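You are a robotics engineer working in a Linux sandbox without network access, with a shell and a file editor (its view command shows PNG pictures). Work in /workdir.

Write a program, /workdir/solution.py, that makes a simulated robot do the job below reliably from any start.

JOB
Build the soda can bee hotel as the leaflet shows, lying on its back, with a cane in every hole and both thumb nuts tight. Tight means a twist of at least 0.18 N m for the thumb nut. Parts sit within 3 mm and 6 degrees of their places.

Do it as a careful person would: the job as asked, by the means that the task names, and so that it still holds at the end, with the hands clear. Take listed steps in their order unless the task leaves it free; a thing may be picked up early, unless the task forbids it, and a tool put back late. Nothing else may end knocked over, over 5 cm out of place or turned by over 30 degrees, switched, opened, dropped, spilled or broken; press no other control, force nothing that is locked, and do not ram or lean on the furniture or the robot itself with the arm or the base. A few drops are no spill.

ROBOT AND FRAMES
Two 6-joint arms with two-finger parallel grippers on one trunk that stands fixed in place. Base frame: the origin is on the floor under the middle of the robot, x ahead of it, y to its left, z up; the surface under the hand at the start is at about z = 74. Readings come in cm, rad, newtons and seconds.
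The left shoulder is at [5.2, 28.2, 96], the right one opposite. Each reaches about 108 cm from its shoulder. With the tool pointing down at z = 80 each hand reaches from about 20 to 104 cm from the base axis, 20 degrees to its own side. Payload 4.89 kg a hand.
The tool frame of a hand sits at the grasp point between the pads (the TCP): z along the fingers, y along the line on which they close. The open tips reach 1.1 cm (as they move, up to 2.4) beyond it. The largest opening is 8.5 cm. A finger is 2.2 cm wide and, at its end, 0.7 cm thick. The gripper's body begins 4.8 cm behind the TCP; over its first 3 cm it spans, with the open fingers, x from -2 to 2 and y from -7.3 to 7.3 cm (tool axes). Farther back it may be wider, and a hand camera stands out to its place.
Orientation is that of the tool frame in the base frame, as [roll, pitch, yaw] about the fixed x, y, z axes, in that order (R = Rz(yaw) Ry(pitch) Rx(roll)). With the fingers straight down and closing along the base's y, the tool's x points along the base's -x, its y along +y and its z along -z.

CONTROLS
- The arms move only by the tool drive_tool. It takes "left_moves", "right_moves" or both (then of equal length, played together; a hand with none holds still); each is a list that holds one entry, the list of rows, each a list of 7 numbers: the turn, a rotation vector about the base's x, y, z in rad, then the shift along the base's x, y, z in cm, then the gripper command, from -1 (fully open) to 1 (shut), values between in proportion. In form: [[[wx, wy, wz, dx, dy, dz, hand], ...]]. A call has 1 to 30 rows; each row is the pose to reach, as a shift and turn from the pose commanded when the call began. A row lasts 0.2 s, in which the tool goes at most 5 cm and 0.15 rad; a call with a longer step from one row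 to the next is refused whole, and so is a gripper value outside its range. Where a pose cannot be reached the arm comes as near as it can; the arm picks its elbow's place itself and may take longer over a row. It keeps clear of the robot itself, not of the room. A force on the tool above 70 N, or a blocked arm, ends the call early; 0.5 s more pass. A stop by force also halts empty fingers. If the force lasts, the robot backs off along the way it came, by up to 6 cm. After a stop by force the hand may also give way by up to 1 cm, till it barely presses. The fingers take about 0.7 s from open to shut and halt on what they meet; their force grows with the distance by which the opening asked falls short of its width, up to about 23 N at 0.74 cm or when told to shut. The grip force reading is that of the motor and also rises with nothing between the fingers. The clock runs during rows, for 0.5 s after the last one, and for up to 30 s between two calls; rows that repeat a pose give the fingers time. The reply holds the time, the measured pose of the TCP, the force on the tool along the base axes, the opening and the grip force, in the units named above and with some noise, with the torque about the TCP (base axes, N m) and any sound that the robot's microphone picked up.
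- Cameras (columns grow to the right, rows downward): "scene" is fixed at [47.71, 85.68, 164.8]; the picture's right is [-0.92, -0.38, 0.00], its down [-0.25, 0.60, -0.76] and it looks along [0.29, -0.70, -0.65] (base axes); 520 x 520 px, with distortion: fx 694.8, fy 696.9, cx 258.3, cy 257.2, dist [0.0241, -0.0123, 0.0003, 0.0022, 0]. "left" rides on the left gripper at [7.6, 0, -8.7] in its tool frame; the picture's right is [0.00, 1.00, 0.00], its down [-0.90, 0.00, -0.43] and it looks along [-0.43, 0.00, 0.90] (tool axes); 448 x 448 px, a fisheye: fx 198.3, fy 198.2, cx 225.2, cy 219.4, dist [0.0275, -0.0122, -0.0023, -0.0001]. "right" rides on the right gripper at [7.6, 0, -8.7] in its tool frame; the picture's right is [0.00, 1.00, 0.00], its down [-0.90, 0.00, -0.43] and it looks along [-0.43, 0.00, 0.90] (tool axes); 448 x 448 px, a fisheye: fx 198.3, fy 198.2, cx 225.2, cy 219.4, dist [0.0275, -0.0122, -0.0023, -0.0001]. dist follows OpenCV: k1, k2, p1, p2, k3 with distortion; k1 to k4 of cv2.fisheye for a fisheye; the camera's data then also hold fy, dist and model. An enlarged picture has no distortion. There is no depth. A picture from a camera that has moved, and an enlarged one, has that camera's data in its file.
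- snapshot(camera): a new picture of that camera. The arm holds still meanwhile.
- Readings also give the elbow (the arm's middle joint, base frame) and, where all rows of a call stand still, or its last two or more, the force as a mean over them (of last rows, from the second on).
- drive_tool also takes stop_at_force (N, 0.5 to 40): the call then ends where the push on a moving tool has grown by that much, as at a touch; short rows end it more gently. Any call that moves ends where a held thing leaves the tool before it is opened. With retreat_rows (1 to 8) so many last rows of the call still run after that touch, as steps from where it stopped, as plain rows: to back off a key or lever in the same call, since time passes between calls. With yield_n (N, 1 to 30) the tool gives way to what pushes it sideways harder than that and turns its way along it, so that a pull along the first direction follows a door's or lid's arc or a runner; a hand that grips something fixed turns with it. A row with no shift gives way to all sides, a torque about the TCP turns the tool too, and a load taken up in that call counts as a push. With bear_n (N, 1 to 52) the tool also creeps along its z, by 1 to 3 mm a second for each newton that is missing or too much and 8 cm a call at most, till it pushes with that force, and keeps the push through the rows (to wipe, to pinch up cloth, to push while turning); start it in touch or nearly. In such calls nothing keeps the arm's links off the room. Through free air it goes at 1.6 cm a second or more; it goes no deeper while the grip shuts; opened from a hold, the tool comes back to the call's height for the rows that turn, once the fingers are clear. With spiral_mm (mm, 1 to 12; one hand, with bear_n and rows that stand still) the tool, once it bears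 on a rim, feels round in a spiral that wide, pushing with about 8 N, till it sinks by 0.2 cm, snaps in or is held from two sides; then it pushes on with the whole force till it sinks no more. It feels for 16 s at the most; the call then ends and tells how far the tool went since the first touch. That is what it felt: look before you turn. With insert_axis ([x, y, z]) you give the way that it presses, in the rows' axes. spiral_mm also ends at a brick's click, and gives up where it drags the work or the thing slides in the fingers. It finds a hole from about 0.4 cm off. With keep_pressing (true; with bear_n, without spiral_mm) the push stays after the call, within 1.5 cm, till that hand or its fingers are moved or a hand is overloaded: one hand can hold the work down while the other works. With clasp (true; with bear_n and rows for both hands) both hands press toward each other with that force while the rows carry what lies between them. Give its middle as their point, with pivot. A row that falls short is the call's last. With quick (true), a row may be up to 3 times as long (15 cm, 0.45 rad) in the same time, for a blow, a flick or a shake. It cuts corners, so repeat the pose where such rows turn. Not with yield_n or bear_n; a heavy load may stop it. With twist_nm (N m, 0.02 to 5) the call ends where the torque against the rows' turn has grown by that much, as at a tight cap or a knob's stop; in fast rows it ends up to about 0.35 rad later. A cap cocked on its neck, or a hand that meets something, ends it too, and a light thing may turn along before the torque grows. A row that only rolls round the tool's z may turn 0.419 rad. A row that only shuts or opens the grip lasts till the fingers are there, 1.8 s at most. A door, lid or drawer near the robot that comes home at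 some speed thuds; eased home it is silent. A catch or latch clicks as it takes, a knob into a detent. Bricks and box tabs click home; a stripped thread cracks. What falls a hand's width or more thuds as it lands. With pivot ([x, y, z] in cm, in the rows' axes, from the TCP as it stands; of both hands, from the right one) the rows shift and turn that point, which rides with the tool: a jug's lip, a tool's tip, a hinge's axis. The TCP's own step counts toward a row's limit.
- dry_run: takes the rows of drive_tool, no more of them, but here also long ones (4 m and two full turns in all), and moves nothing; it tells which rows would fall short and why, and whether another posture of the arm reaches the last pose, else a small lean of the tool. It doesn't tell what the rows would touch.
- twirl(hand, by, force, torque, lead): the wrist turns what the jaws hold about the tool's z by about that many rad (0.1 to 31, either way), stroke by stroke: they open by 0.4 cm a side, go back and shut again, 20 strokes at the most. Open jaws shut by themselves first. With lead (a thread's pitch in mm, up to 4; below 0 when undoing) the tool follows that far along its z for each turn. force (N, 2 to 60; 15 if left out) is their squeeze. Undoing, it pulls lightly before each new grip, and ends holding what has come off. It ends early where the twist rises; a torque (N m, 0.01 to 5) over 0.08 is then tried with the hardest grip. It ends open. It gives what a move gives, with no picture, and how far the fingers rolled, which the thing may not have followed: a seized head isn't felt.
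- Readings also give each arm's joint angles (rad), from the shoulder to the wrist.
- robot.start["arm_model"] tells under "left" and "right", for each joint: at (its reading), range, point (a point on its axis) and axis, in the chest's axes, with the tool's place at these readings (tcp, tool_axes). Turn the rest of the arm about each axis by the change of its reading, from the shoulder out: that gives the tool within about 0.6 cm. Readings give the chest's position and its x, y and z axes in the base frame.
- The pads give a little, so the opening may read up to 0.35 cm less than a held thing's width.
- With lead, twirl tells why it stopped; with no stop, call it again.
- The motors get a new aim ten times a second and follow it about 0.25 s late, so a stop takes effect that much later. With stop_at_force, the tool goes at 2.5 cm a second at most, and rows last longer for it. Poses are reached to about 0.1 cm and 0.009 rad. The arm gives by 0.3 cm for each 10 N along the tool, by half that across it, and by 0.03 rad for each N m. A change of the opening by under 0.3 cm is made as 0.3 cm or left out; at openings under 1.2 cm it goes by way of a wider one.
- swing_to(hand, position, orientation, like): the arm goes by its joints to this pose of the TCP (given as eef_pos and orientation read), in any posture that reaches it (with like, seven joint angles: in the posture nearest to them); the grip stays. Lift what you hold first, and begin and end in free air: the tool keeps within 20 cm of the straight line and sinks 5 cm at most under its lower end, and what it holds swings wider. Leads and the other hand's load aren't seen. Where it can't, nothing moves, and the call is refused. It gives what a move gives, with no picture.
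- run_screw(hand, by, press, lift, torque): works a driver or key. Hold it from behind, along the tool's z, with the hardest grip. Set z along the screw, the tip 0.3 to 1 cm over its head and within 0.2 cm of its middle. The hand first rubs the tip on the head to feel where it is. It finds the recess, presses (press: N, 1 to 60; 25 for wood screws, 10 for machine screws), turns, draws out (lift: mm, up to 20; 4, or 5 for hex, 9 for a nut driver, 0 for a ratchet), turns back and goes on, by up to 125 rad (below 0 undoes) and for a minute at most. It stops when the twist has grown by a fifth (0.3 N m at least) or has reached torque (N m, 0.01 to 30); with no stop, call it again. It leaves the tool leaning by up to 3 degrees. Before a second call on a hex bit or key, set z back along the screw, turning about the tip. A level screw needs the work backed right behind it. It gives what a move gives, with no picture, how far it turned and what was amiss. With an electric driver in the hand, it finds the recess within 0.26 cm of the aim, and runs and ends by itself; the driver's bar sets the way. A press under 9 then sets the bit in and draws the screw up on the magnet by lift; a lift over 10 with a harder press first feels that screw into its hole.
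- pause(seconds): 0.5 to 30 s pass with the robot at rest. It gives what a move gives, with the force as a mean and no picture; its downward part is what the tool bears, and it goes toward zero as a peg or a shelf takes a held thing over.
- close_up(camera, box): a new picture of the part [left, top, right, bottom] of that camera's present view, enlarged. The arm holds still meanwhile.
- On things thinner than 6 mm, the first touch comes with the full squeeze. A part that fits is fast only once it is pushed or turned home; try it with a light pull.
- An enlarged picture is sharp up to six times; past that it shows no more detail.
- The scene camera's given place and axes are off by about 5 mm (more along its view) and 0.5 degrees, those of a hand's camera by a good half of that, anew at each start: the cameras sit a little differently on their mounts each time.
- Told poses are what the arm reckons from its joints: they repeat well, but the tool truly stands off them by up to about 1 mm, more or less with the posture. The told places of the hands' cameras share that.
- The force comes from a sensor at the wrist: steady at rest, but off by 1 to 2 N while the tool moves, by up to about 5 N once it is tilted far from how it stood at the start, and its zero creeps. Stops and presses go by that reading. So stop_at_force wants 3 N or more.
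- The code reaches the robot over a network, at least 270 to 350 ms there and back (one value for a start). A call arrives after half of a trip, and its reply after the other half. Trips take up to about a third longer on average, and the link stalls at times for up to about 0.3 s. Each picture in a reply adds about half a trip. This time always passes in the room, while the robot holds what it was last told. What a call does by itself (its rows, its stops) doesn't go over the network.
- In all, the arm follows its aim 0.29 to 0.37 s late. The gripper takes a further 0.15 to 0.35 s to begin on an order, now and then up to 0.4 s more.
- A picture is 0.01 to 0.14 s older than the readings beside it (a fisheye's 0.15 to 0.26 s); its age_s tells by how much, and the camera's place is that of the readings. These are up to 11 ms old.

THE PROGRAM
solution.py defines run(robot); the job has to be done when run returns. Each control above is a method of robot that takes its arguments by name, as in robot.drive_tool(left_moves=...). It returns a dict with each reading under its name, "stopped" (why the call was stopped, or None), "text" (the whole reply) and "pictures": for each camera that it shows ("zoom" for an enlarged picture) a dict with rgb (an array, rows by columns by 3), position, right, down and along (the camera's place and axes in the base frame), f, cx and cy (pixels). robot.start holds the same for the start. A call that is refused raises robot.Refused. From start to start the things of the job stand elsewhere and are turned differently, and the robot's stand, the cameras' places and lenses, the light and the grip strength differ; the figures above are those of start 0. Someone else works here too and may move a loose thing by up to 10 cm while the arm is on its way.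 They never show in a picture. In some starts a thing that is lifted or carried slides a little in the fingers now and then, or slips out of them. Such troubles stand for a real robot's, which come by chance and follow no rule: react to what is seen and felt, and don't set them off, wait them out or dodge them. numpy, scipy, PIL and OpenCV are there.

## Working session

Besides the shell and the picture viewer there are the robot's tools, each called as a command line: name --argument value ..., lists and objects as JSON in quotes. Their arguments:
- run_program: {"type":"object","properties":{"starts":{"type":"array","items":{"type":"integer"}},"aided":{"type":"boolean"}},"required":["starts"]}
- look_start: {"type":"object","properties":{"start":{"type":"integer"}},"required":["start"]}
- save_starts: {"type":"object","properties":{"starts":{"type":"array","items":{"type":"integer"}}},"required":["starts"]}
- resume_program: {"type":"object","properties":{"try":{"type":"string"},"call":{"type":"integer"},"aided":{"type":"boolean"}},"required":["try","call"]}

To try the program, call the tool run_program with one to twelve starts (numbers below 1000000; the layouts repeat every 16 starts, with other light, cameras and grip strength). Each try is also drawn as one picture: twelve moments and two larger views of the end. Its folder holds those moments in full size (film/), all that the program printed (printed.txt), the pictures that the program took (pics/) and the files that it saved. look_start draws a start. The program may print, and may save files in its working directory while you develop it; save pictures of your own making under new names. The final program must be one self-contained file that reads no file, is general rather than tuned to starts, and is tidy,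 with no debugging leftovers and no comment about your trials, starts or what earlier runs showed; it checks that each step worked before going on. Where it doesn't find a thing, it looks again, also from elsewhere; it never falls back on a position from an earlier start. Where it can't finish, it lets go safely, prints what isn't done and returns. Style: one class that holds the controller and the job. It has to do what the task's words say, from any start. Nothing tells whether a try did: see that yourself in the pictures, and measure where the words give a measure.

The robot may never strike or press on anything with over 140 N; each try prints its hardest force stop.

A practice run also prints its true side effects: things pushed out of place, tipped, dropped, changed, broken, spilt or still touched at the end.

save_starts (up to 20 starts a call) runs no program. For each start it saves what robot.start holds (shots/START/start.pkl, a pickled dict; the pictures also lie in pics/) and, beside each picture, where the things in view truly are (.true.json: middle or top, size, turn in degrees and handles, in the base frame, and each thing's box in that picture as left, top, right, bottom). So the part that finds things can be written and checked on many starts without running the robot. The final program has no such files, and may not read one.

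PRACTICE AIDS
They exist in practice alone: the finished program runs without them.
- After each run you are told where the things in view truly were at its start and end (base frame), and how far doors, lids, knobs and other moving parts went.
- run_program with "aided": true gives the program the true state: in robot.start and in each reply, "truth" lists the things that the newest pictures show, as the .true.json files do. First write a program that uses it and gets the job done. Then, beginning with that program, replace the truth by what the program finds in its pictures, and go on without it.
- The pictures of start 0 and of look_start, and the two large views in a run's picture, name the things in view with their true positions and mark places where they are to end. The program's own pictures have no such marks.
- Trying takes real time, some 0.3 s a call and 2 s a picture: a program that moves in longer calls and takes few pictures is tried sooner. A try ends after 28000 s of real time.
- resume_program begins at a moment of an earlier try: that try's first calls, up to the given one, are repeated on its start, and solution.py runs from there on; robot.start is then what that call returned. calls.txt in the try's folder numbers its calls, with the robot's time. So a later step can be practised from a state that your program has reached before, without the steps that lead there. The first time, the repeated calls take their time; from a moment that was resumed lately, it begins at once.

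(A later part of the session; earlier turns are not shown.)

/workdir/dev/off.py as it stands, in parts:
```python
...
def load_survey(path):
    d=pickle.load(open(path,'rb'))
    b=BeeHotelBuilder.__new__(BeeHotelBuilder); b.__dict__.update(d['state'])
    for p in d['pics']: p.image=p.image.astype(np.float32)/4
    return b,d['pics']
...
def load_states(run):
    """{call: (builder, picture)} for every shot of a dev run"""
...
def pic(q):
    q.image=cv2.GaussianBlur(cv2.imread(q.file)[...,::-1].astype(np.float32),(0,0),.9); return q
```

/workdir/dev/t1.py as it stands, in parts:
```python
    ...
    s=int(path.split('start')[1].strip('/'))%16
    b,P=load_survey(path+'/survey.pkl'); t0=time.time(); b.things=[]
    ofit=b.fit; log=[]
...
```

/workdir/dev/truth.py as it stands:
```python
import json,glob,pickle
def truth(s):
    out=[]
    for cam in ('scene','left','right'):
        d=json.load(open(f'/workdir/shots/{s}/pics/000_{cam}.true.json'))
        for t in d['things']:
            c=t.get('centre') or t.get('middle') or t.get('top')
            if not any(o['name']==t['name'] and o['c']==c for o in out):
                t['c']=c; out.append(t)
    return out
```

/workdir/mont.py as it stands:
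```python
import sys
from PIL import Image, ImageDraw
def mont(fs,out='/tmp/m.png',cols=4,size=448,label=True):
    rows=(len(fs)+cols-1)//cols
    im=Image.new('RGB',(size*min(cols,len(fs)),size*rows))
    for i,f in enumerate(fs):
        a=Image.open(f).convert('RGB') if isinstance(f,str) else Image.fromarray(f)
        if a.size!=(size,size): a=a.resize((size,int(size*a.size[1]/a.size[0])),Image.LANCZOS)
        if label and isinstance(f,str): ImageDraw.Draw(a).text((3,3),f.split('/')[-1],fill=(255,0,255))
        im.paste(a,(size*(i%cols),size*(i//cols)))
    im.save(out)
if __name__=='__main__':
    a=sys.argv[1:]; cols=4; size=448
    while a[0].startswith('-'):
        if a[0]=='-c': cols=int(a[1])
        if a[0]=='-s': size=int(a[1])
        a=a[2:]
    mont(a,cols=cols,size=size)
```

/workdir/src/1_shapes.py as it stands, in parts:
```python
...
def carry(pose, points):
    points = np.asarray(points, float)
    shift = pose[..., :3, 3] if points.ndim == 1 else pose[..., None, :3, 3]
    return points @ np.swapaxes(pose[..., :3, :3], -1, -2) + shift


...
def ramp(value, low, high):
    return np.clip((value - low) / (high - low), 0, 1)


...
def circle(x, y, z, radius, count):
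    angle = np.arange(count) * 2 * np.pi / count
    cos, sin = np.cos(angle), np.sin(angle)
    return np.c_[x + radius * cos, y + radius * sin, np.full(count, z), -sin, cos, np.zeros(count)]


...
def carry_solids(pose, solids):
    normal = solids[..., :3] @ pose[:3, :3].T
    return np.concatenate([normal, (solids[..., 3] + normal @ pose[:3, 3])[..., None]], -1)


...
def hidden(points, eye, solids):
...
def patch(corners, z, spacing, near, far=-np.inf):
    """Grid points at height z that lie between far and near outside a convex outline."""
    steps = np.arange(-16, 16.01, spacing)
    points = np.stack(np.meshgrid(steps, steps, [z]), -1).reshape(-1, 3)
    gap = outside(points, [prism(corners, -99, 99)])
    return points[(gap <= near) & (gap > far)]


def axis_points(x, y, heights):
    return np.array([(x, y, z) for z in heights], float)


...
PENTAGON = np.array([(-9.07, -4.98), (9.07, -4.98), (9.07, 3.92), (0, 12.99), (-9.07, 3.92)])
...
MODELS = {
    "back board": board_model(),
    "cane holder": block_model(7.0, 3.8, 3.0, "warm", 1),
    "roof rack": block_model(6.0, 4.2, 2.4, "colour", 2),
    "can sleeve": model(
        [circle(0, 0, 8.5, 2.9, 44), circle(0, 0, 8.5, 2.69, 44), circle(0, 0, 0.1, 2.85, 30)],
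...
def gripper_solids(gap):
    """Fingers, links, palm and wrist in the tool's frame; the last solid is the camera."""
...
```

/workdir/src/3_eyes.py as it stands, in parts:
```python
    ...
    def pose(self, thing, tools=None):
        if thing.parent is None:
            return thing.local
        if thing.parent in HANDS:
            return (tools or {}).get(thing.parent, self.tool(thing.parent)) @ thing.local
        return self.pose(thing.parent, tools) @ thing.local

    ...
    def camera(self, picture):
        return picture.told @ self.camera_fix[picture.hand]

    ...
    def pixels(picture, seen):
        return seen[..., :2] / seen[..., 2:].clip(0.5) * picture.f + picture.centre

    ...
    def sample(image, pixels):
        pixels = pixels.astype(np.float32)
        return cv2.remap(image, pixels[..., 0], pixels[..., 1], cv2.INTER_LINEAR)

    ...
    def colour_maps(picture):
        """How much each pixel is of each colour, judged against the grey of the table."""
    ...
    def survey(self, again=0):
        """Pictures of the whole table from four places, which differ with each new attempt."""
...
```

```bash
cd /workdir; cat dev/hook.py; cat dev/off.py; cat dev/sub.py; cat dev/skip.py; cat dev/summ.py; cat dev/slides.py; cat dev.sh mk.sh; nproc; ls runs | tail -30
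```

```text
# ---- development hook (not part of the final program)
import pickle, time, traceback, os, faulthandler
_RESUME=None; _FATAL=[]; _T0=time.time(); _DOG=open('watchdog.txt','w')
_NAME={'back board':'back board','can sleeve':'lined can sleeve','face plate':'drilled face plate','thumb nut':'thumb nut','roof rack':'board holder','cane holder':'cane holder','cane':'bamboo cane','roof board':'roof board'}
_LOG=open('log.txt','w'); _B=BeeHotelBuilder; _S=SimpleNamespace(depth=0,calls=0,pics=0,quiet=0)
def _f(v,n=2): return '['+' '.join(f'{x:.{n}f}' for x in np.ravel(v))+']'
def _log(b,*a):
    print(f"{b.reading.get('time',0):6.1f} c{_S.calls:<4}"+' '*_S.depth,*a,file=_LOG,flush=True)
def _true(b,t):
    T=[o for o in b.reading.get('truth') or [] if o['name']==_NAME.get(t.kind)]
    if not T: return ''
    c=carry(b.pose(t),(0,4,6.17) if t.kind=='back board' else (0,0,MODELS[t.kind].points[:,2].max()/2))
    o=min(T,key=lambda o:norm(np.array(o['centre'])-c))
    return f"err{_f(c-o['centre'])} tilt{o['tilt']}"
def _wrap(name,before=None,after=None):
    f=getattr(_B,name)
    def g(b,*a,**k):
        if before: _log(b,name,before(b,*a,**k)); _S.depth+=1
        try: r=f(b,*a,**k)
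        except RuntimeError as e:
            if not hasattr(e,'seen'): e.seen=1; _log(b,'!! TROUBLE',name,e); print('TROUBLE',_S.calls,e)
            if any(w in str(e) for w in _FATAL): raise ValueError(str(e))
            raise
        finally: _S.depth-=bool(before)
        if after:
            m=after(b,r,*a,**k)
            if m: _log(b,name,m)
        return r
    setattr(_B,name,g)
def _fit(b,thing,pictures,spread,*a,_fit=_B.fit,**k):
    old=b.pose(thing); r=_fit(b,thing,pictures,spread,*a,**k); new=b.pose(thing); m=MODELS[thing.kind].middle
    if not _S.quiet: _log(b,'fit',thing.kind,'held' if thing.parent in HANDS else '',f'{r:.2f} d{_f(carry(new,m)-carry(old,m))} r{_f(np.degrees(rotvec(new[:3,:3]@old[:3,:3].T)),1)}',_true(b,thing),'p',*[p.n for p in pictures][:3])
    return r
_B.fit=_fit
def _shoot(b,*a,_shoot=_B.shoot,**k):
    p=_shoot(b,*a,**k); p.n=_S.calls-1
    q=SimpleNamespace(**{k:v for k,v in p.__dict__.items() if k!='image'})
    with open('states.pkl','ab') as f: pickle.dump((p.n,q,b.things,b.camera_fix,{k:v for k,v in b.reading.items() if k not in('pictures','text','arm_model')}),f)
    return p
_B.shoot=_shoot
def _st(b,h): return f"{h[0]} at{_f(b.reading[h+'_eef_pos'])} F{_f(b.reading[h+'_wrist_force'],1)} Mz{b.reading[h+'_moment'][2]:.2f} gap{b.gap(h):.2f} q6 {b.reading[h+'_joint angles'][6]:.2f}"
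def _mv(b,r,h,*w,**k):
    e=(b.tool(h)-w[-1])[:3,3]; a=np.degrees(norm(rotvec(b.tool(h)[:3,:3]@w[-1][:3,:3].T)))
    if r or 'stop_at_force' in k or norm(e)>.2 or a>.9: return f"{_st(b,h)} off{_f(e)} {a:.1f}deg {str(r or '')[:50]}"
_wrap('move',after=_mv)
_wrap('roll',after=lambda b,r,h,angle,*a,**k:f"{angle:.2f} {_st(b,h)} {str(r or '')[:40]}")
_wrap('jaws',after=lambda b,r,h,g:f"{g:.1f} {_st(b,h)} f{b.reading[h+'_finger_force']}")
_wrap('plan',after=lambda b,r,p,s:f"{p.kind} {r.hand} cost {r.cost:.1f} lean {np.degrees(np.arccos(min(1,-r.grasp[2,2]))):.0f}")
_wrap('calibrate',after=lambda b,r,h:f"{h} {r} {_f(b.camera_fix[h][:3,3])} {_f(np.degrees(rotvec(b.camera_fix[h][:3,:3])))}")
_wrap('board_goal',after=lambda b,r,st:f"{_f((r-b.board.local)[:2,3],1)} {np.degrees(wrap(yaw_of(r)-yaw_of(b.board.local))):.0f} strain {b.strain(st[0],b.board.local):.1f}->{b.strain(st[0],r):.1f}")
_wrap('call',after=lambda b,r,n,**k:n=='twirl' and f"twirl {_st(b,k['hand'])} {r['stopped']} {[l for l in r['text'].splitlines() if not l.startswith(('left','right_','chest','time','right joints'))]}")
_wrap('spin',after=lambda b,r,h,a:f"{a:.1f} {_st(b,h)} {b.reading['stopped'] or ''}")
_wrap('misfit',after=lambda b,r,s:f"{s.kind} {r:.2f}")
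_wrap('fit_part',before=lambda b,s,*a:'== '+s.kind)
_wrap('find_again',after=lambda b,r,s,p:f'{r} {s.part.parent and s.part.parent.kind} {_true(b,s.part)}')
_wrap('ease_roof',after=lambda b,r,h,s:f'{_st(b,h)} sunk {r:.2f} height {b.height_over_seat(s):.2f} {b.reading["stopped"]}')
_wrap('tighten',after=lambda b,r,h,p,s:f'push {p:.1f} torque {r[0]:.2f} slid {r[1]}')
for _n in ('recover','take','set_in','screw','slide_board','survey','locate'): _wrap(_n,before=lambda b,*a,**k:'')
def _search(b,thing,*a,_search=_B.search,**k):
    _S.quiet=1; r=_search(b,thing,*a,**k); _S.quiet=0; _log(b,'search',thing.kind,r,_f(thing.local[:3,3],1),_true(b,thing)); return r
_B.search=_search
class _Robot:
    def __init__(s,r): s._r=r; s.start=r.start; s.Refused=r.Refused; s.b=None
    def __getattr__(s,n):
        f=getattr(s._r,n)
        def g(**k):
            if _S.calls>2500 or time.time()-_T0>3000: raise SystemExit('too long')
            faulthandler.dump_traceback_later(600,exit=True,file=_DOG); _S.calls+=1; r=f(**k); faulthandler.dump_traceback_later(150,exit=True,file=_DOG)
            if 'truth' in r: s.b.reading['truth']=r['truth']
            return r
        return g
def _dump(b,name,**more):
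    d={k:v for k,v in b.__dict__.items() if k!='robot'}
    pickle.dump(dict(state=d,calls=_S.calls,**more),open(name,'wb'))
def _map(b,pics,_map=_B.map_bench):
    _map(b,pics); _dump(b,'survey.pkl',pics=[SimpleNamespace(**{**{k:v for k,v in p.__dict__.items() if k!='clear'},'image':np.round(p.image*4).astype(np.uint16),'colours':None,'ridges':None}) for p in pics])
_B.map_bench=_map
def _room(b,steps,_room=_B.make_room):
    _dump(b,f'at{_S.calls}.pkl'); _room(b,steps)
_B.make_room=_room
_SKIP={}
def _list(b,_list=_B.list_steps):
    _list(b); skip=_SKIP.get(tuple(b.robot.start['left_eef_pos']),_SKIP.get(None,()))
    b.steps=[s for s in b.steps if s.kind not in skip]
_B.list_steps=_list
def run(robot):
    r=_Robot(robot); t0=time.process_time()
    if _RESUME:
        d=pickle.load(open(_RESUME,'rb')); b=r.b=_B.__new__(_B); b.__dict__.update(d['state']); b.robot=r; _S.calls=d['calls']; _dump(b,'at0.pkl')
    else: b=r.b=_B(r)
    try: b.build()
    except Exception: print(traceback.format_exc().splitlines()[-1]); open('error.txt','w').write(traceback.format_exc())
    faulthandler.cancel_dump_traceback_later(); print('done',sum(s.done for s in b.steps),'cpu',round(time.process_time()-t0))
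"""offline helpers: load src and a saved survey"""
import glob,pickle,sys,time
sys.path.insert(0,'/workdir'); sys.path.insert(0,'/workdir/dev')
exec(''.join(open(f).read() for f in sorted(glob.glob('/workdir/src/*.py'))))
from truth import truth
import mont
def load_survey(path):
    d=pickle.load(open(path,'rb'))
    b=BeeHotelBuilder.__new__(BeeHotelBuilder); b.__dict__.update(d['state'])
    for p in d['pics']: p.image=p.image.astype(np.float32)/4
    return b,d['pics']
def overlay(b,p,things=None,scale=1):
    im=cv2.resize(p.image.clip(0,255).astype(np.uint8),None,fx=scale,fy=scale,interpolation=cv2.INTER_CUBIC)
    for t in things or b.things:
        e=b.visible_edges(t,p,False)
        px=b.pixels(p,carry(inv(b.camera(p))@b.pose(t,{p.hand:p.tool}),e[:,:3]))
        for u,v in (px+.5)*scale-.5:
            im[int(round(v)),int(round(u))]=(0,0,255)
    return im
def load_states(run):
    """{call: (builder, picture)} for every shot of a dev run"""
    from PIL import Image
    import os
    out={}; f=open(run+'/states.pkl','rb'); base=pickle.load(open(run+'/'+sorted(x for x in os.listdir(run) if x.startswith('at'))[0],'rb'))['state']
    files=sorted(glob.glob(run+'/pics/*_zoom.png'),key=lambda p:int(p.split('/')[-1].split('_')[0])); k=0
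    for fn in files:
        try: n,q,things,fix,reading=pickle.load(f)
        except EOFError: break
        b=BeeHotelBuilder.__new__(BeeHotelBuilder); b.__dict__.update(base); b.things,b.camera_fix,b.reading=things,fix,reading; b.board=things[0]
        q.file=fn; out[n]=(b,q)
    return out
def pic(q):
    q.image=cv2.GaussianBlur(cv2.imread(q.file)[...,::-1].astype(np.float32),(0,0),.9); return q
def sub(path, old, new, count=1):
    s=open(path).read(); assert old in s, (path, old[:70]); open(path,'w').write(s.replace(old,new,count))
def block(path, start, end, new):
    s=open(path).read(); a=s.index(start); b=s.index(end,a+1) if end else len(s); open(path,'w').write(s[:a]+new+s[b:])
S,A,E,J=['/workdir/src/'+n for n in ('1_shapes.py','2_arm.py','3_eyes.py','4_job.py')]
import pickle,sys
d={}
for a in sys.argv[1:]:
    n,k=a.split(':'); key=tuple(pickle.load(open(f'/workdir/shots/{n}/start.pkl','rb'))['left_eef_pos']) if n!='all' else None
    d[key]=[{'n':'thumb nut','c':'cane','r':'roof board','p':'face plate','s':'can sleeve'}[c] for c in k]
print('_SKIP=',d)
import sys,re,glob,collections
for run in sorted(sum([glob.glob(f'/workdir/runs/{a}*') for a in sys.argv[1:]],[])):
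    L=open(run+'/log.txt').read().splitlines()
    low=collections.defaultdict(lambda:9); prev=None; slides=[]
    for i,l in enumerate(L):
        m=re.search(r' fit ([a-z ]+?) (held)? (\d\.\d\d) d',l)
        if m and i>18:
            k=m[1].split()[-1][:5]+('H' if m[2] else ''); v=float(m[3])
            if m[2]:
                if prev is None: prev=v; continue
                if v>prev+.08: slides.append(l.split()[1]+':'+k)
                v=max(v,prev); prev=None
            low[k]=min(low[k],v)
    roofs=[re.search(r'height (\S+)',l)[1] for l in L if 'ease_roof' in l]
    tq=[re.search(r'torque (\S+) slid (\w)',l).expand(r'\1\2').rstrip('F') for l in L if ' tighten ' in l and 'torque' in l]
    mis=max([float(l.split()[-1]) for l in L if ' misfit ' in l]+[0])
    cost=max([float(re.search(r'cost (\S+)',l)[1]) for l in L if ' plan ' in l]+[0])
    print(run.split('/')[-1],'roof',*roofs,'| nut',*tq,'| misfit',mis,'cost',cost,'| low',*[f'{k}{v:.2f}' for k,v in low.items() if v<.72],'| slid',*slides,'|',*[l.split()[1]+' '+l.split('TROUBLE')[1] for l in L if 'TROUBLE' in l])
exec(open('/workdir/dev/off.py').read())
NAME={'can sleeve':'lined can sleeve','face plate':'drilled face plate','thumb nut':'thumb nut','cane':'bamboo cane','roof board':'roof board'}
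for run in sorted(sum([glob.glob(f'/workdir/runs/{a}*') for a in sys.argv[1:]],[])):
    f=open(run+'/states.pkl','rb'); out=[]; last=None; grasps=0; k=0
    while True:
        try: n,q,things,fix,rd=pickle.load(f)
        except EOFError: break
        part=next((t for t in things if t.parent==q.hand),None)
        if part is None: last=None; continue
        T=[o['centre'] for o in rd.get('truth') or [] if o['name']==NAME[part.kind]]
        if not T: continue
        c=carry(q.tool@part.local,(0,0,MODELS[part.kind].points[:,2].max()/2)); t=min(T,key=lambda t:norm(c-t))
        if norm(c-t)>3 and q.gap>.3: continue
        now=carry(inv(q.tool),t)
        if last is None:
            grasps+=1; k=0; last=carry(part.gripped,(0,0,MODELS[part.kind].points[:,2].max()/2))
        k+=1
        if now[2]-last[2]>.17 and k<=4 and last[2]<50: out.append(f"c{n}:{part.kind.split()[-1]}#{grasps}.{k}"+('OUT' if q.gap<.3 else f"{now[2]-last[2]:+.2f}"))
        last=now if q.gap>.3 else now+99
    print(run.split('/')[-1],grasps,*out)
#!/bin/bash
# dev.sh [at-file]  -> solution.py with hook (optionally resuming)
cd /workdir; ./mk.sh src/*.py dev/hook.py; [ -n "$1" ] && echo "_RESUME='/workdir/$1'" >> solution.py; python3 -m py_compile solution.py
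#!/bin/bash
cat "$@" > /workdir/solution.py
2
020_start7
020_start8
021_start14
021_start21
021_start22
021_start23
021_start24
021_start25
021_start26
021_start27
022_start14
022_start16
022_start20
022_start27
022_start28
022_start29
022_start30
022_start31
023_start27
023_start28
023_start29
023_start32
023_start33
023_start34
023_start35
023_start36
023_start37
023_start38
023_start41
023_start42
```

```bash
cd /workdir
grep -n "TROUBLE\|find_again\|survey" runs/023_start38/log.txt | tail -12; cat > /tmp/a.py <<'E'
exec(open('/workdir/dev/off.py').read())
import re
for run in ('023_start38','023_start27','022_start27','022_start28'):
    st=load_states('/workdir/runs/'+run); ks=sorted(st)
    print(run,ks[-26:])
    b,q=st[ks[-1]]
    print([ (o['name'],o['centre'],o.get('yaw'),o['tilt']) for o in b.reading['truth'] if o['tilt']>5])
print(b.reading['truth'][0]); print(pic(q).image.shape)
E
timeout 100 python3 /tmp/a.py
```

```text
65: 180.3 c89    find_again True None err[-0.10 0.05 -0.02] tilt0
113: 265.8 c134   !! TROUBLE fit_part the thumb nut has slipped out
116: 269.5 c136   survey 
122: 289.4 c149   find_again True None err[-0.08 0.12 -0.01] tilt0
442: 842.3 c429    !! TROUBLE set_in the cane has slipped out
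444: 842.3 c429   survey 
450: 866.2 c443   find_again True face plate err[-0.07 -1.65 -0.99] tilt0
457: 876.5 c447    !! TROUBLE take the cane is not where it was
460: 881.3 c449   survey 
466: 899.6 c462   find_again True face plate err[-0.07 -1.63 -1.00] tilt0
473: 910.4 c466    !! TROUBLE take the cane is not where it was
476: 915.3 c468   survey 
023_start38 [434, 435, 438, 439, 441, 442, 445, 446, 450, 451, 453, 454, 457, 458, 460, 461, 464, 465, 469, 470, 472, 473, 476, 477, 479, 480]
[('bamboo cane', [88.4, -1.0, 76.5], -6.0, 68)]
023_start27 [82, 84, 85, 88, 89, 91, 92, 95, 99, 100, 102, 103, 106, 107, 109, 110, 113, 117, 118, 120, 121, 124, 125, 127, 128, 131]
[('drilled face plate', [76.5, -5.0, 75.4], 45.0, 9)]
022_start27 [421, 422, 424, 425, 428, 429, 433, 434, 436, 437, 440, 441, 443, 444, 447, 448, 452, 453, 455, 456, 459, 460, 462, 463, 466, 467]
[('roof board', [83.3, -11.5, 77.1], -146.0, 93)]
022_start28 [660, 661, 663, 664, 666, 667, 670, 671, 673, 674, 677, 678, 680, 681, 684, 685, 687, 688, 691, 692, 694, 695, 698, 699, 701, 702]
[('roof board', [81.0, -9.5, 81.8], -127.0, 46)]
{'name': 'back board', 'centre': [80.3, 3.7, 80.2], 'size': [18.2, 18.0, 12.3], 'yaw': -91.0, 'tilt': 0, 'foot_top_z': [74.0, 86.3]}
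(448, 448, 3)
```

```bash
cd /workdir; cat > /tmp/a.py <<'E'
exec(open('/workdir/dev/off.py').read())
fs=[]
for run,ks in (('023_start38',[434,435,438,439,441,442]),('022_start27',[452,453,455]),('022_start28',[691,692,694])):
    st=load_states('/workdir/runs/'+run)
    fs+=[st[k][1].file for k in ks]
mont.mont(fs,cols=4,size=448)
E
timeout 100 python3 /tmp/a.py; cat mont.py
```

```text
import sys
from PIL import Image, ImageDraw
def mont(fs,out='/tmp/m.png',cols=4,size=448,label=True):
    rows=(len(fs)+cols-1)//cols
    im=Image.new('RGB',(size*min(cols,len(fs)),size*rows))
    for i,f in enumerate(fs):
        a=Image.open(f).convert('RGB') if isinstance(f,str) else Image.fromarray(f)
        if a.size!=(size,size): a=a.resize((size,int(size*a.size[1]/a.size[0])),Image.LANCZOS)
        if label and isinstance(f,str): ImageDraw.Draw(a).text((3,3),f.split('/')[-1],fill=(255,0,255))
        im.paste(a,(size*(i%cols),size*(i//cols)))
    im.save(out)
if __name__=='__main__':
    a=sys.argv[1:]; cols=4; size=448
    while a[0].startswith('-'):
        if a[0]=='-c': cols=int(a[1])
        if a[0]=='-s': size=int(a[1])
        a=a[2:]
    mont(a,cols=cols,size=size)
```

View /tmp/m.png

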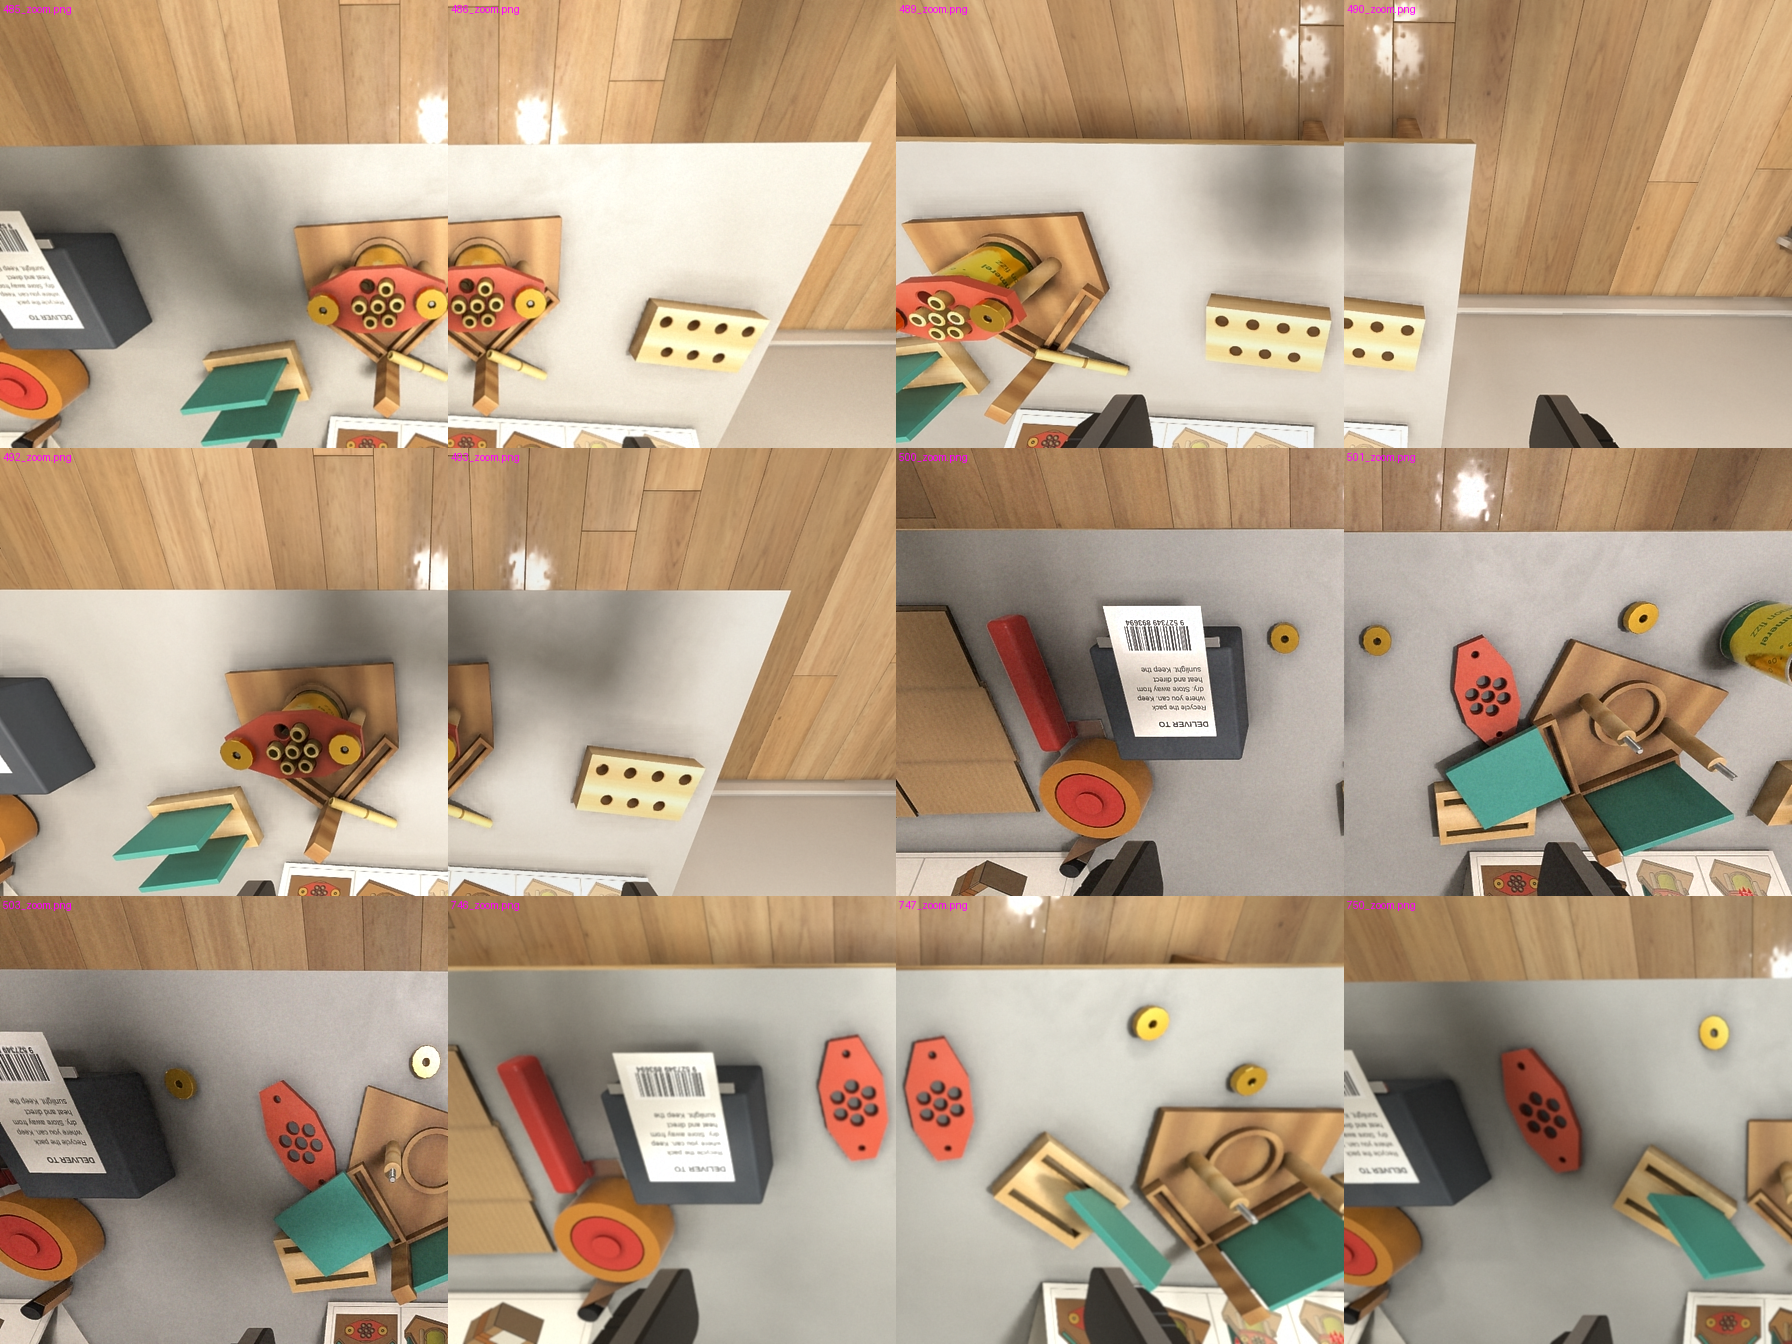

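```bash
cd /workdir; cat > /tmp/a.py <<'E'
exec(open('/workdir/dev/off.py').read())
ims=[]
def chroma(p):
    red, green, blue = np.moveaxis(p.image + 8, -1, 0)
    u,v = np.log(red / green), np.log(blue / green)
    table = (abs(u - 0.03) < 0.12) & (abs(v + 0.05) < 0.14) & (green > 90)
    return np.dstack([u-np.median(u[table]),v-np.median(v[table]),np.log(green/np.median(green[table]))])
for run in sorted(glob.glob('runs/023_*')+glob.glob('runs/020_*')):
    b,P=load_survey(run+'/survey.pkl'); out={}
    for p in P:
        c=chroma(p); cam=b.camera(p)
        solids=np.vstack([carry_solids(b.pose(o),MODELS[o.kind].solids) for o in b.things]+[carry_solids(p.tool,gripper_solids(p.gap)[:-1])])
        for t in b.things:
            if t.kind=='cane':
                d=(cam[:3,3]-b.pose(t)[:3,3])*(1,1,0); pts=carry(b.pose(t),axis_points(0,0,(4,6,7,8,9)))+d/norm(d)*.66
            elif t.kind=='back board': pts=carry(b.pose(t),patch(PENTAGON,1.5,1,-.7))
            elif t.kind=='thumb nut': pts=carry(b.pose(t),circle(0,0,1.4,.9,10)[:,:3])
            elif t.kind=='cane holder': pts=carry(b.pose(t),MODELS[t.kind].colours['warm'])
            else: continue
            px=b.pixels(p,carry(inv(cam),pts)); ok=((px>3)&(px<444)).all(1)&~hidden(pts,cam[:3,3],solids)
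            if ok.any(): out.setdefault(t.kind,[]).extend(b.sample(c,px[ok][None])[0])
    s=''
    for k in ('back board','cane','cane holder','thumb nut'):
        a=np.array(out[k]); h=a[:,0]/np.maximum(-a[:,1],.02)
        s+=f" | {k[-5:]} {np.round(np.median(a,0),2)} h {np.round(np.percentile(h,[10,50,90]),2)}"
    print(run[-7:],s)
st=load_states('/workdir/runs/023_start38')
for k in (435,438,441):
    b,q=st[k]; pic(q); c=chroma(q); m=b.colour_maps(q)
    ims+=[q.image.clip(0,255).astype(np.uint8)]+[np.uint8(np.dstack([x]*3)*255) for x in (m['yellow'],ramp(-c[...,1]-2*c[...,0],-.05,.1)*m['warm'],ramp(-c[...,0]/np.maximum(-c[...,1],.02),-.6,-.4)*m['warm'])]
mont.mont(ims,cols=4,size=400)
E
timeout 300 python3 /tmp/a.py
```

```text
start11  | board [ 0.26 -0.32 -0.43] h [0.71 0.84 0.94] | cane [ 0.18 -0.51 -0.39] h [0.29 0.35 0.4 ] | older [ 0.15 -0.26  0.04] h [0.51 0.57 0.61] | b nut [ 0.25 -0.99 -0.29] h [-0.42  0.25  0.26]
start12  | board [ 0.26 -0.33 -0.43] h [0.67 0.77 0.89] | cane [ 0.18 -0.53 -0.35] h [0.26 0.33 0.4 ] | older [ 0.15 -0.27 -0.02] h [0.49 0.54 0.59] | b nut [ 0.23 -1.01 -0.26] h [-0.2   0.24  0.26]
start13  | board [ 0.26 -0.33 -0.42] h [0.68 0.78 0.9 ] | cane [ 0.17 -0.52 -0.35] h [0.28 0.32 0.39] | older [ 0.15 -0.26 -0.01] h [0.51 0.56 0.6 ] | b nut [ 0.22 -0.97 -0.09] h [0.22 0.25 1.26]
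start14  | board [ 0.26 -0.33 -0.46] h [0.69 0.79 0.91] | cane [ 0.18 -0.53 -0.46] h [0.29 0.35 0.39] | older [ 0.16 -0.3  -0.13] h [0.45 0.54 0.59] | b nut [ 0.21 -0.98 -0.01] h [-0.12  0.21  0.26]
start15  | board [ 0.26 -0.34 -0.39] h [0.67 0.76 0.88] | cane [ 0.17 -0.53 -0.3 ] h [0.28 0.32 0.38] | older [ 0.14 -0.27 -0.01] h [0.45 0.53 0.57] | b nut [ 0.25 -1.   -0.4 ] h [-0.07  0.24  0.27]
start16  | board [ 0.26 -0.34 -0.4 ] h [0.67 0.77 0.89] | cane [ 0.18 -0.51 -0.49] h [0.29 0.36 0.42] | older [ 0.15 -0.27 -0.01] h [0.48 0.54 0.6 ] | b nut [ 0.23 -0.99 -0.24] h [-0.45  0.23  0.26]
start17  | board [ 0.25 -0.34 -0.35] h [0.66 0.74 0.86] | cane [ 0.18 -0.53 -0.42] h [0.29 0.35 0.41] | older [ 0.12 -0.24  0.07] h [0.28 0.44 0.56] | b nut [ 0.24 -1.01 -0.39] h [0.23 0.24 0.26]
start18  | board [ 0.26 -0.34 -0.41] h [0.66 0.76 0.88] | cane [ 0.18 -0.52 -0.34] h [0.28 0.35 0.41] | older [ 0.14 -0.27  0.04] h [0.47 0.53 0.57] | b nut [ 0.26 -1.02 -0.46] h [0.13 0.25 0.26]
start19  | board [ 0.25 -0.31 -0.38] h [0.7  0.8  0.93] | cane [ 0.18 -0.51 -0.46] h [0.29 0.36 0.42] | older [ 0.14 -0.25  0.04] h [0.44 0.54 0.61] | b nut [ 0.25 -0.99 -0.51] h [0.21 0.25 0.28]
start20  | board [ 0.24 -0.32 -0.45] h [0.6  0.73 0.85] | cane [ 0.16 -0.52 -0.43] h [0.2  0.31 0.38] | older [ 0.12 -0.26 -0.01] h [0.24 0.47 0.54] | b nut [ 0.22 -0.99 -0.32] h [0.07 0.23 0.26]
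_start7  | board [ 0.26 -0.32 -0.42] h [0.7  0.82 0.93] | cane [ 0.17 -0.5  -0.38] h [0.28 0.34 0.38] | older [ 0.16 -0.27 -0.03] h [0.51 0.57 0.61] | b nut [ 0.25 -0.98 -0.31] h [0.2  0.25 0.27]
_start8  | board [ 0.26 -0.33 -0.48] h [0.68 0.77 0.89] | cane [ 0.17 -0.52 -0.4 ] h [0.29 0.33 0.39] | older [ 0.15 -0.26  0.01] h [0.39 0.54 0.6 ] | b nut [ 0.25 -0.99 -0.39] h [0.23 0.26 1.39]
start27  | board [ 0.27 -0.32 -0.44] h [0.7  0.82 0.94] | cane [ 0.18 -0.52 -0.36] h [0.29 0.35 0.39] | older [ 0.15 -0.27  0.04] h [0.5  0.57 0.61] | b nut [ 0.24 -1.   -0.28] h [-1.45  0.24  0.26]
start28  | board [ 0.26 -0.33 -0.44] h [0.68 0.79 0.91] | cane [ 0.18 -0.53 -0.32] h [0.27 0.34 0.42] | older [ 0.15 -0.27 -0.02] h [0.47 0.55 0.59] | b nut [ 0.24 -0.99 -0.26] h [-0.06  0.24  0.26]
start29  | board [ 0.26 -0.33 -0.44] h [0.69 0.79 0.91] | cane [ 0.17 -0.51 -0.35] h [0.28 0.33 0.4 ] | older [ 0.15 -0.26 -0.01] h [0.44 0.54 0.59] | b nut [ 0.23 -0.98 -0.12] h [-1.37  0.23  0.26]
start32  | board [ 0.26 -0.34 -0.41] h [0.67 0.76 0.88] | cane [ 0.18 -0.53 -0.45] h [0.27 0.35 0.41] | older [ 0.13 -0.28 -0.01] h [0.08 0.48 0.56] | b nut [ 0.23 -0.99 -0.24] h [-3.09  0.23  0.27]
start33  | board [ 0.25 -0.33 -0.34] h [0.68 0.75 0.85] | cane [ 0.18 -0.51 -0.42] h [0.29 0.35 0.41] | older [ 0.11 -0.23  0.06] h [0.31 0.44 0.59] | b nut [ 0.24 -1.   -0.41] h [0.22 0.24 0.27]
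start34  | board [ 0.26 -0.34 -0.42] h [0.67 0.78 0.89] | cane [ 0.18 -0.52 -0.34] h [0.29 0.34 0.39] | older [ 0.15 -0.27  0.05] h [0.51 0.56 0.59] | b nut [ 0.26 -1.02 -0.46] h [0.18 0.25 0.26]
start35  | board [ 0.25 -0.32 -0.38] h [0.69 0.78 0.9 ] | cane [ 0.18 -0.52 -0.44] h [0.27 0.35 0.41] | older [ 0.14 -0.25  0.02] h [0.44 0.53 0.6 ] | b nut [ 0.25 -0.99 -0.48] h [0.21 0.25 0.28]
start36  | board [ 0.26 -0.33 -0.47] h [0.7  0.79 0.9 ] | cane [ 0.18 -0.51 -0.46] h [0.3  0.35 0.41] | older [ 0.15 -0.27 -0.01] h [0.42 0.54 0.61] | b nut [ 0.26 -0.99 -0.5 ] h [0.24 0.26 0.81]
start37  | board [ 0.26 -0.34 -0.45] h [0.68 0.76 0.87] | cane [ 0.16 -0.53 -0.27] h [0.28 0.31 0.36] | older [ 0.13 -0.26  0.02] h [0.38 0.49 0.55] | b nut [ 0.18 -0.91  0.03] h [-1.7   0.2   0.25]
start38  | board [ 0.25 -0.33 -0.36] h [0.66 0.76 0.87] | cane [ 0.18 -0.53 -0.36] h [0.28 0.33 0.41] | older [ 0.04 -0.22  0.03] h [-0.1   0.18  0.48] | b nut [ 0.24 -1.02 -0.37] h [-0.23  0.24  0.26]
start41  | board [ 0.25 -0.32 -0.43] h [0.69 0.79 0.92] | cane [ 0.19 -0.5  -0.38] h [0.32 0.38 0.44] | older [ 0.15 -0.25  0.  ] h [0.48 0.58 0.63] | b nut [ 0.27 -1.04 -0.55] h [0.24 0.26 0.28]
start42  | board [ 0.25 -0.32 -0.42] h [0.69 0.79 0.93] | cane [ 0.19 -0.52 -0.62] h [0.32 0.37 0.43] | older [ 0.16 -0.28 -0.08] h [0.41 0.55 0.6 ] | b nut [ 0.26 -1.01 -0.43] h [-0.11  0.25  0.26]
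```

View /tmp/m.png

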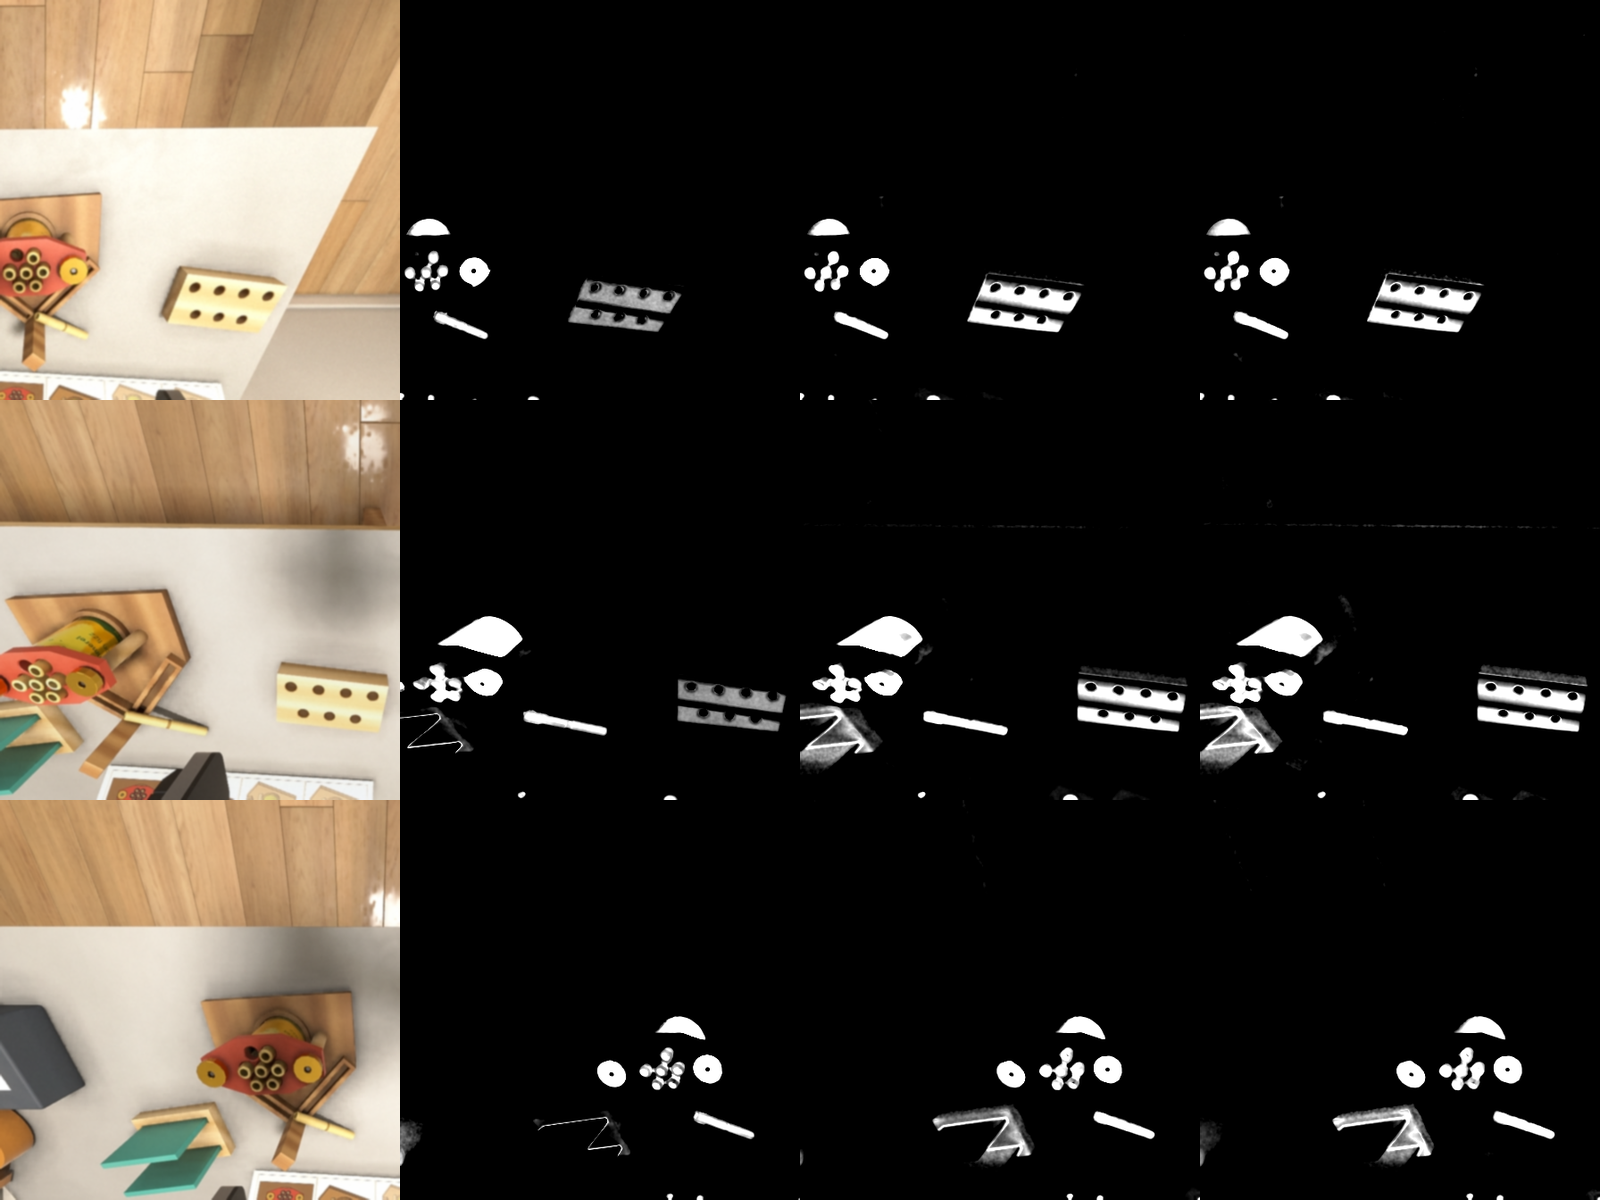

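```bash
cd /workdir; cat > /tmp/a.py <<'E'
exec(open('/workdir/dev/off.py').read())
ims=[]
st=load_states('/workdir/runs/023_start38')
for k in (434,435,438,441,453,457,472,476):
    b,q=st[k]; px=b.pixels(q,carry(inv(b.camera(q)),np.array([88.4,-1,76.5]))).astype(int)
    im=cv2.imread(q.file)[...,::-1]; im=np.pad(im,((60,60),(60,60),(0,0)))
    c=im[max(0,px[1]):px[1]+120,max(0,px[0]):px[0]+120]
    if c.shape[:2]==(120,120): ims.append(np.ascontiguousarray(c))
ks=[k for k in sorted(st) if any(t.kind=='cane' and t.parent==st[k][1].hand for t in st[k][0].things)]
ims=ims[:4]+[st[k][1].file for k in ks[:7]]+['/workdir/runs/023_start38/pics/'+sorted(__import__('os').listdir('/workdir/runs/023_start38/pics'))[0].replace('.json','.png')]
mont.mont(ims[:11],cols=4,size=420)
E
timeout 300 python3 /tmp/a.py; ls /tmp/*.png | head -30; ls runs/00*/ | head -40
```

```text
/tmp/m.png
/tmp/m1.png
/tmp/m2.png
runs/002_start3/:
calls.txt
film
film.png
pics
printed.txt
solution.py

runs/003_start3/:
calls.txt
film
film.png
pics
printed.txt
solution.py

runs/004_start10/:
calls.txt
film
film.png
log.txt
pics
printed.txt
shots.pkl
solution.py

runs/005_start10/:
calls.txt
film
film.png
log.txt
pics
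printed.txt
shots.pkl
solution.py

runs/006_start10/:
calls.txt
film
film.png
```

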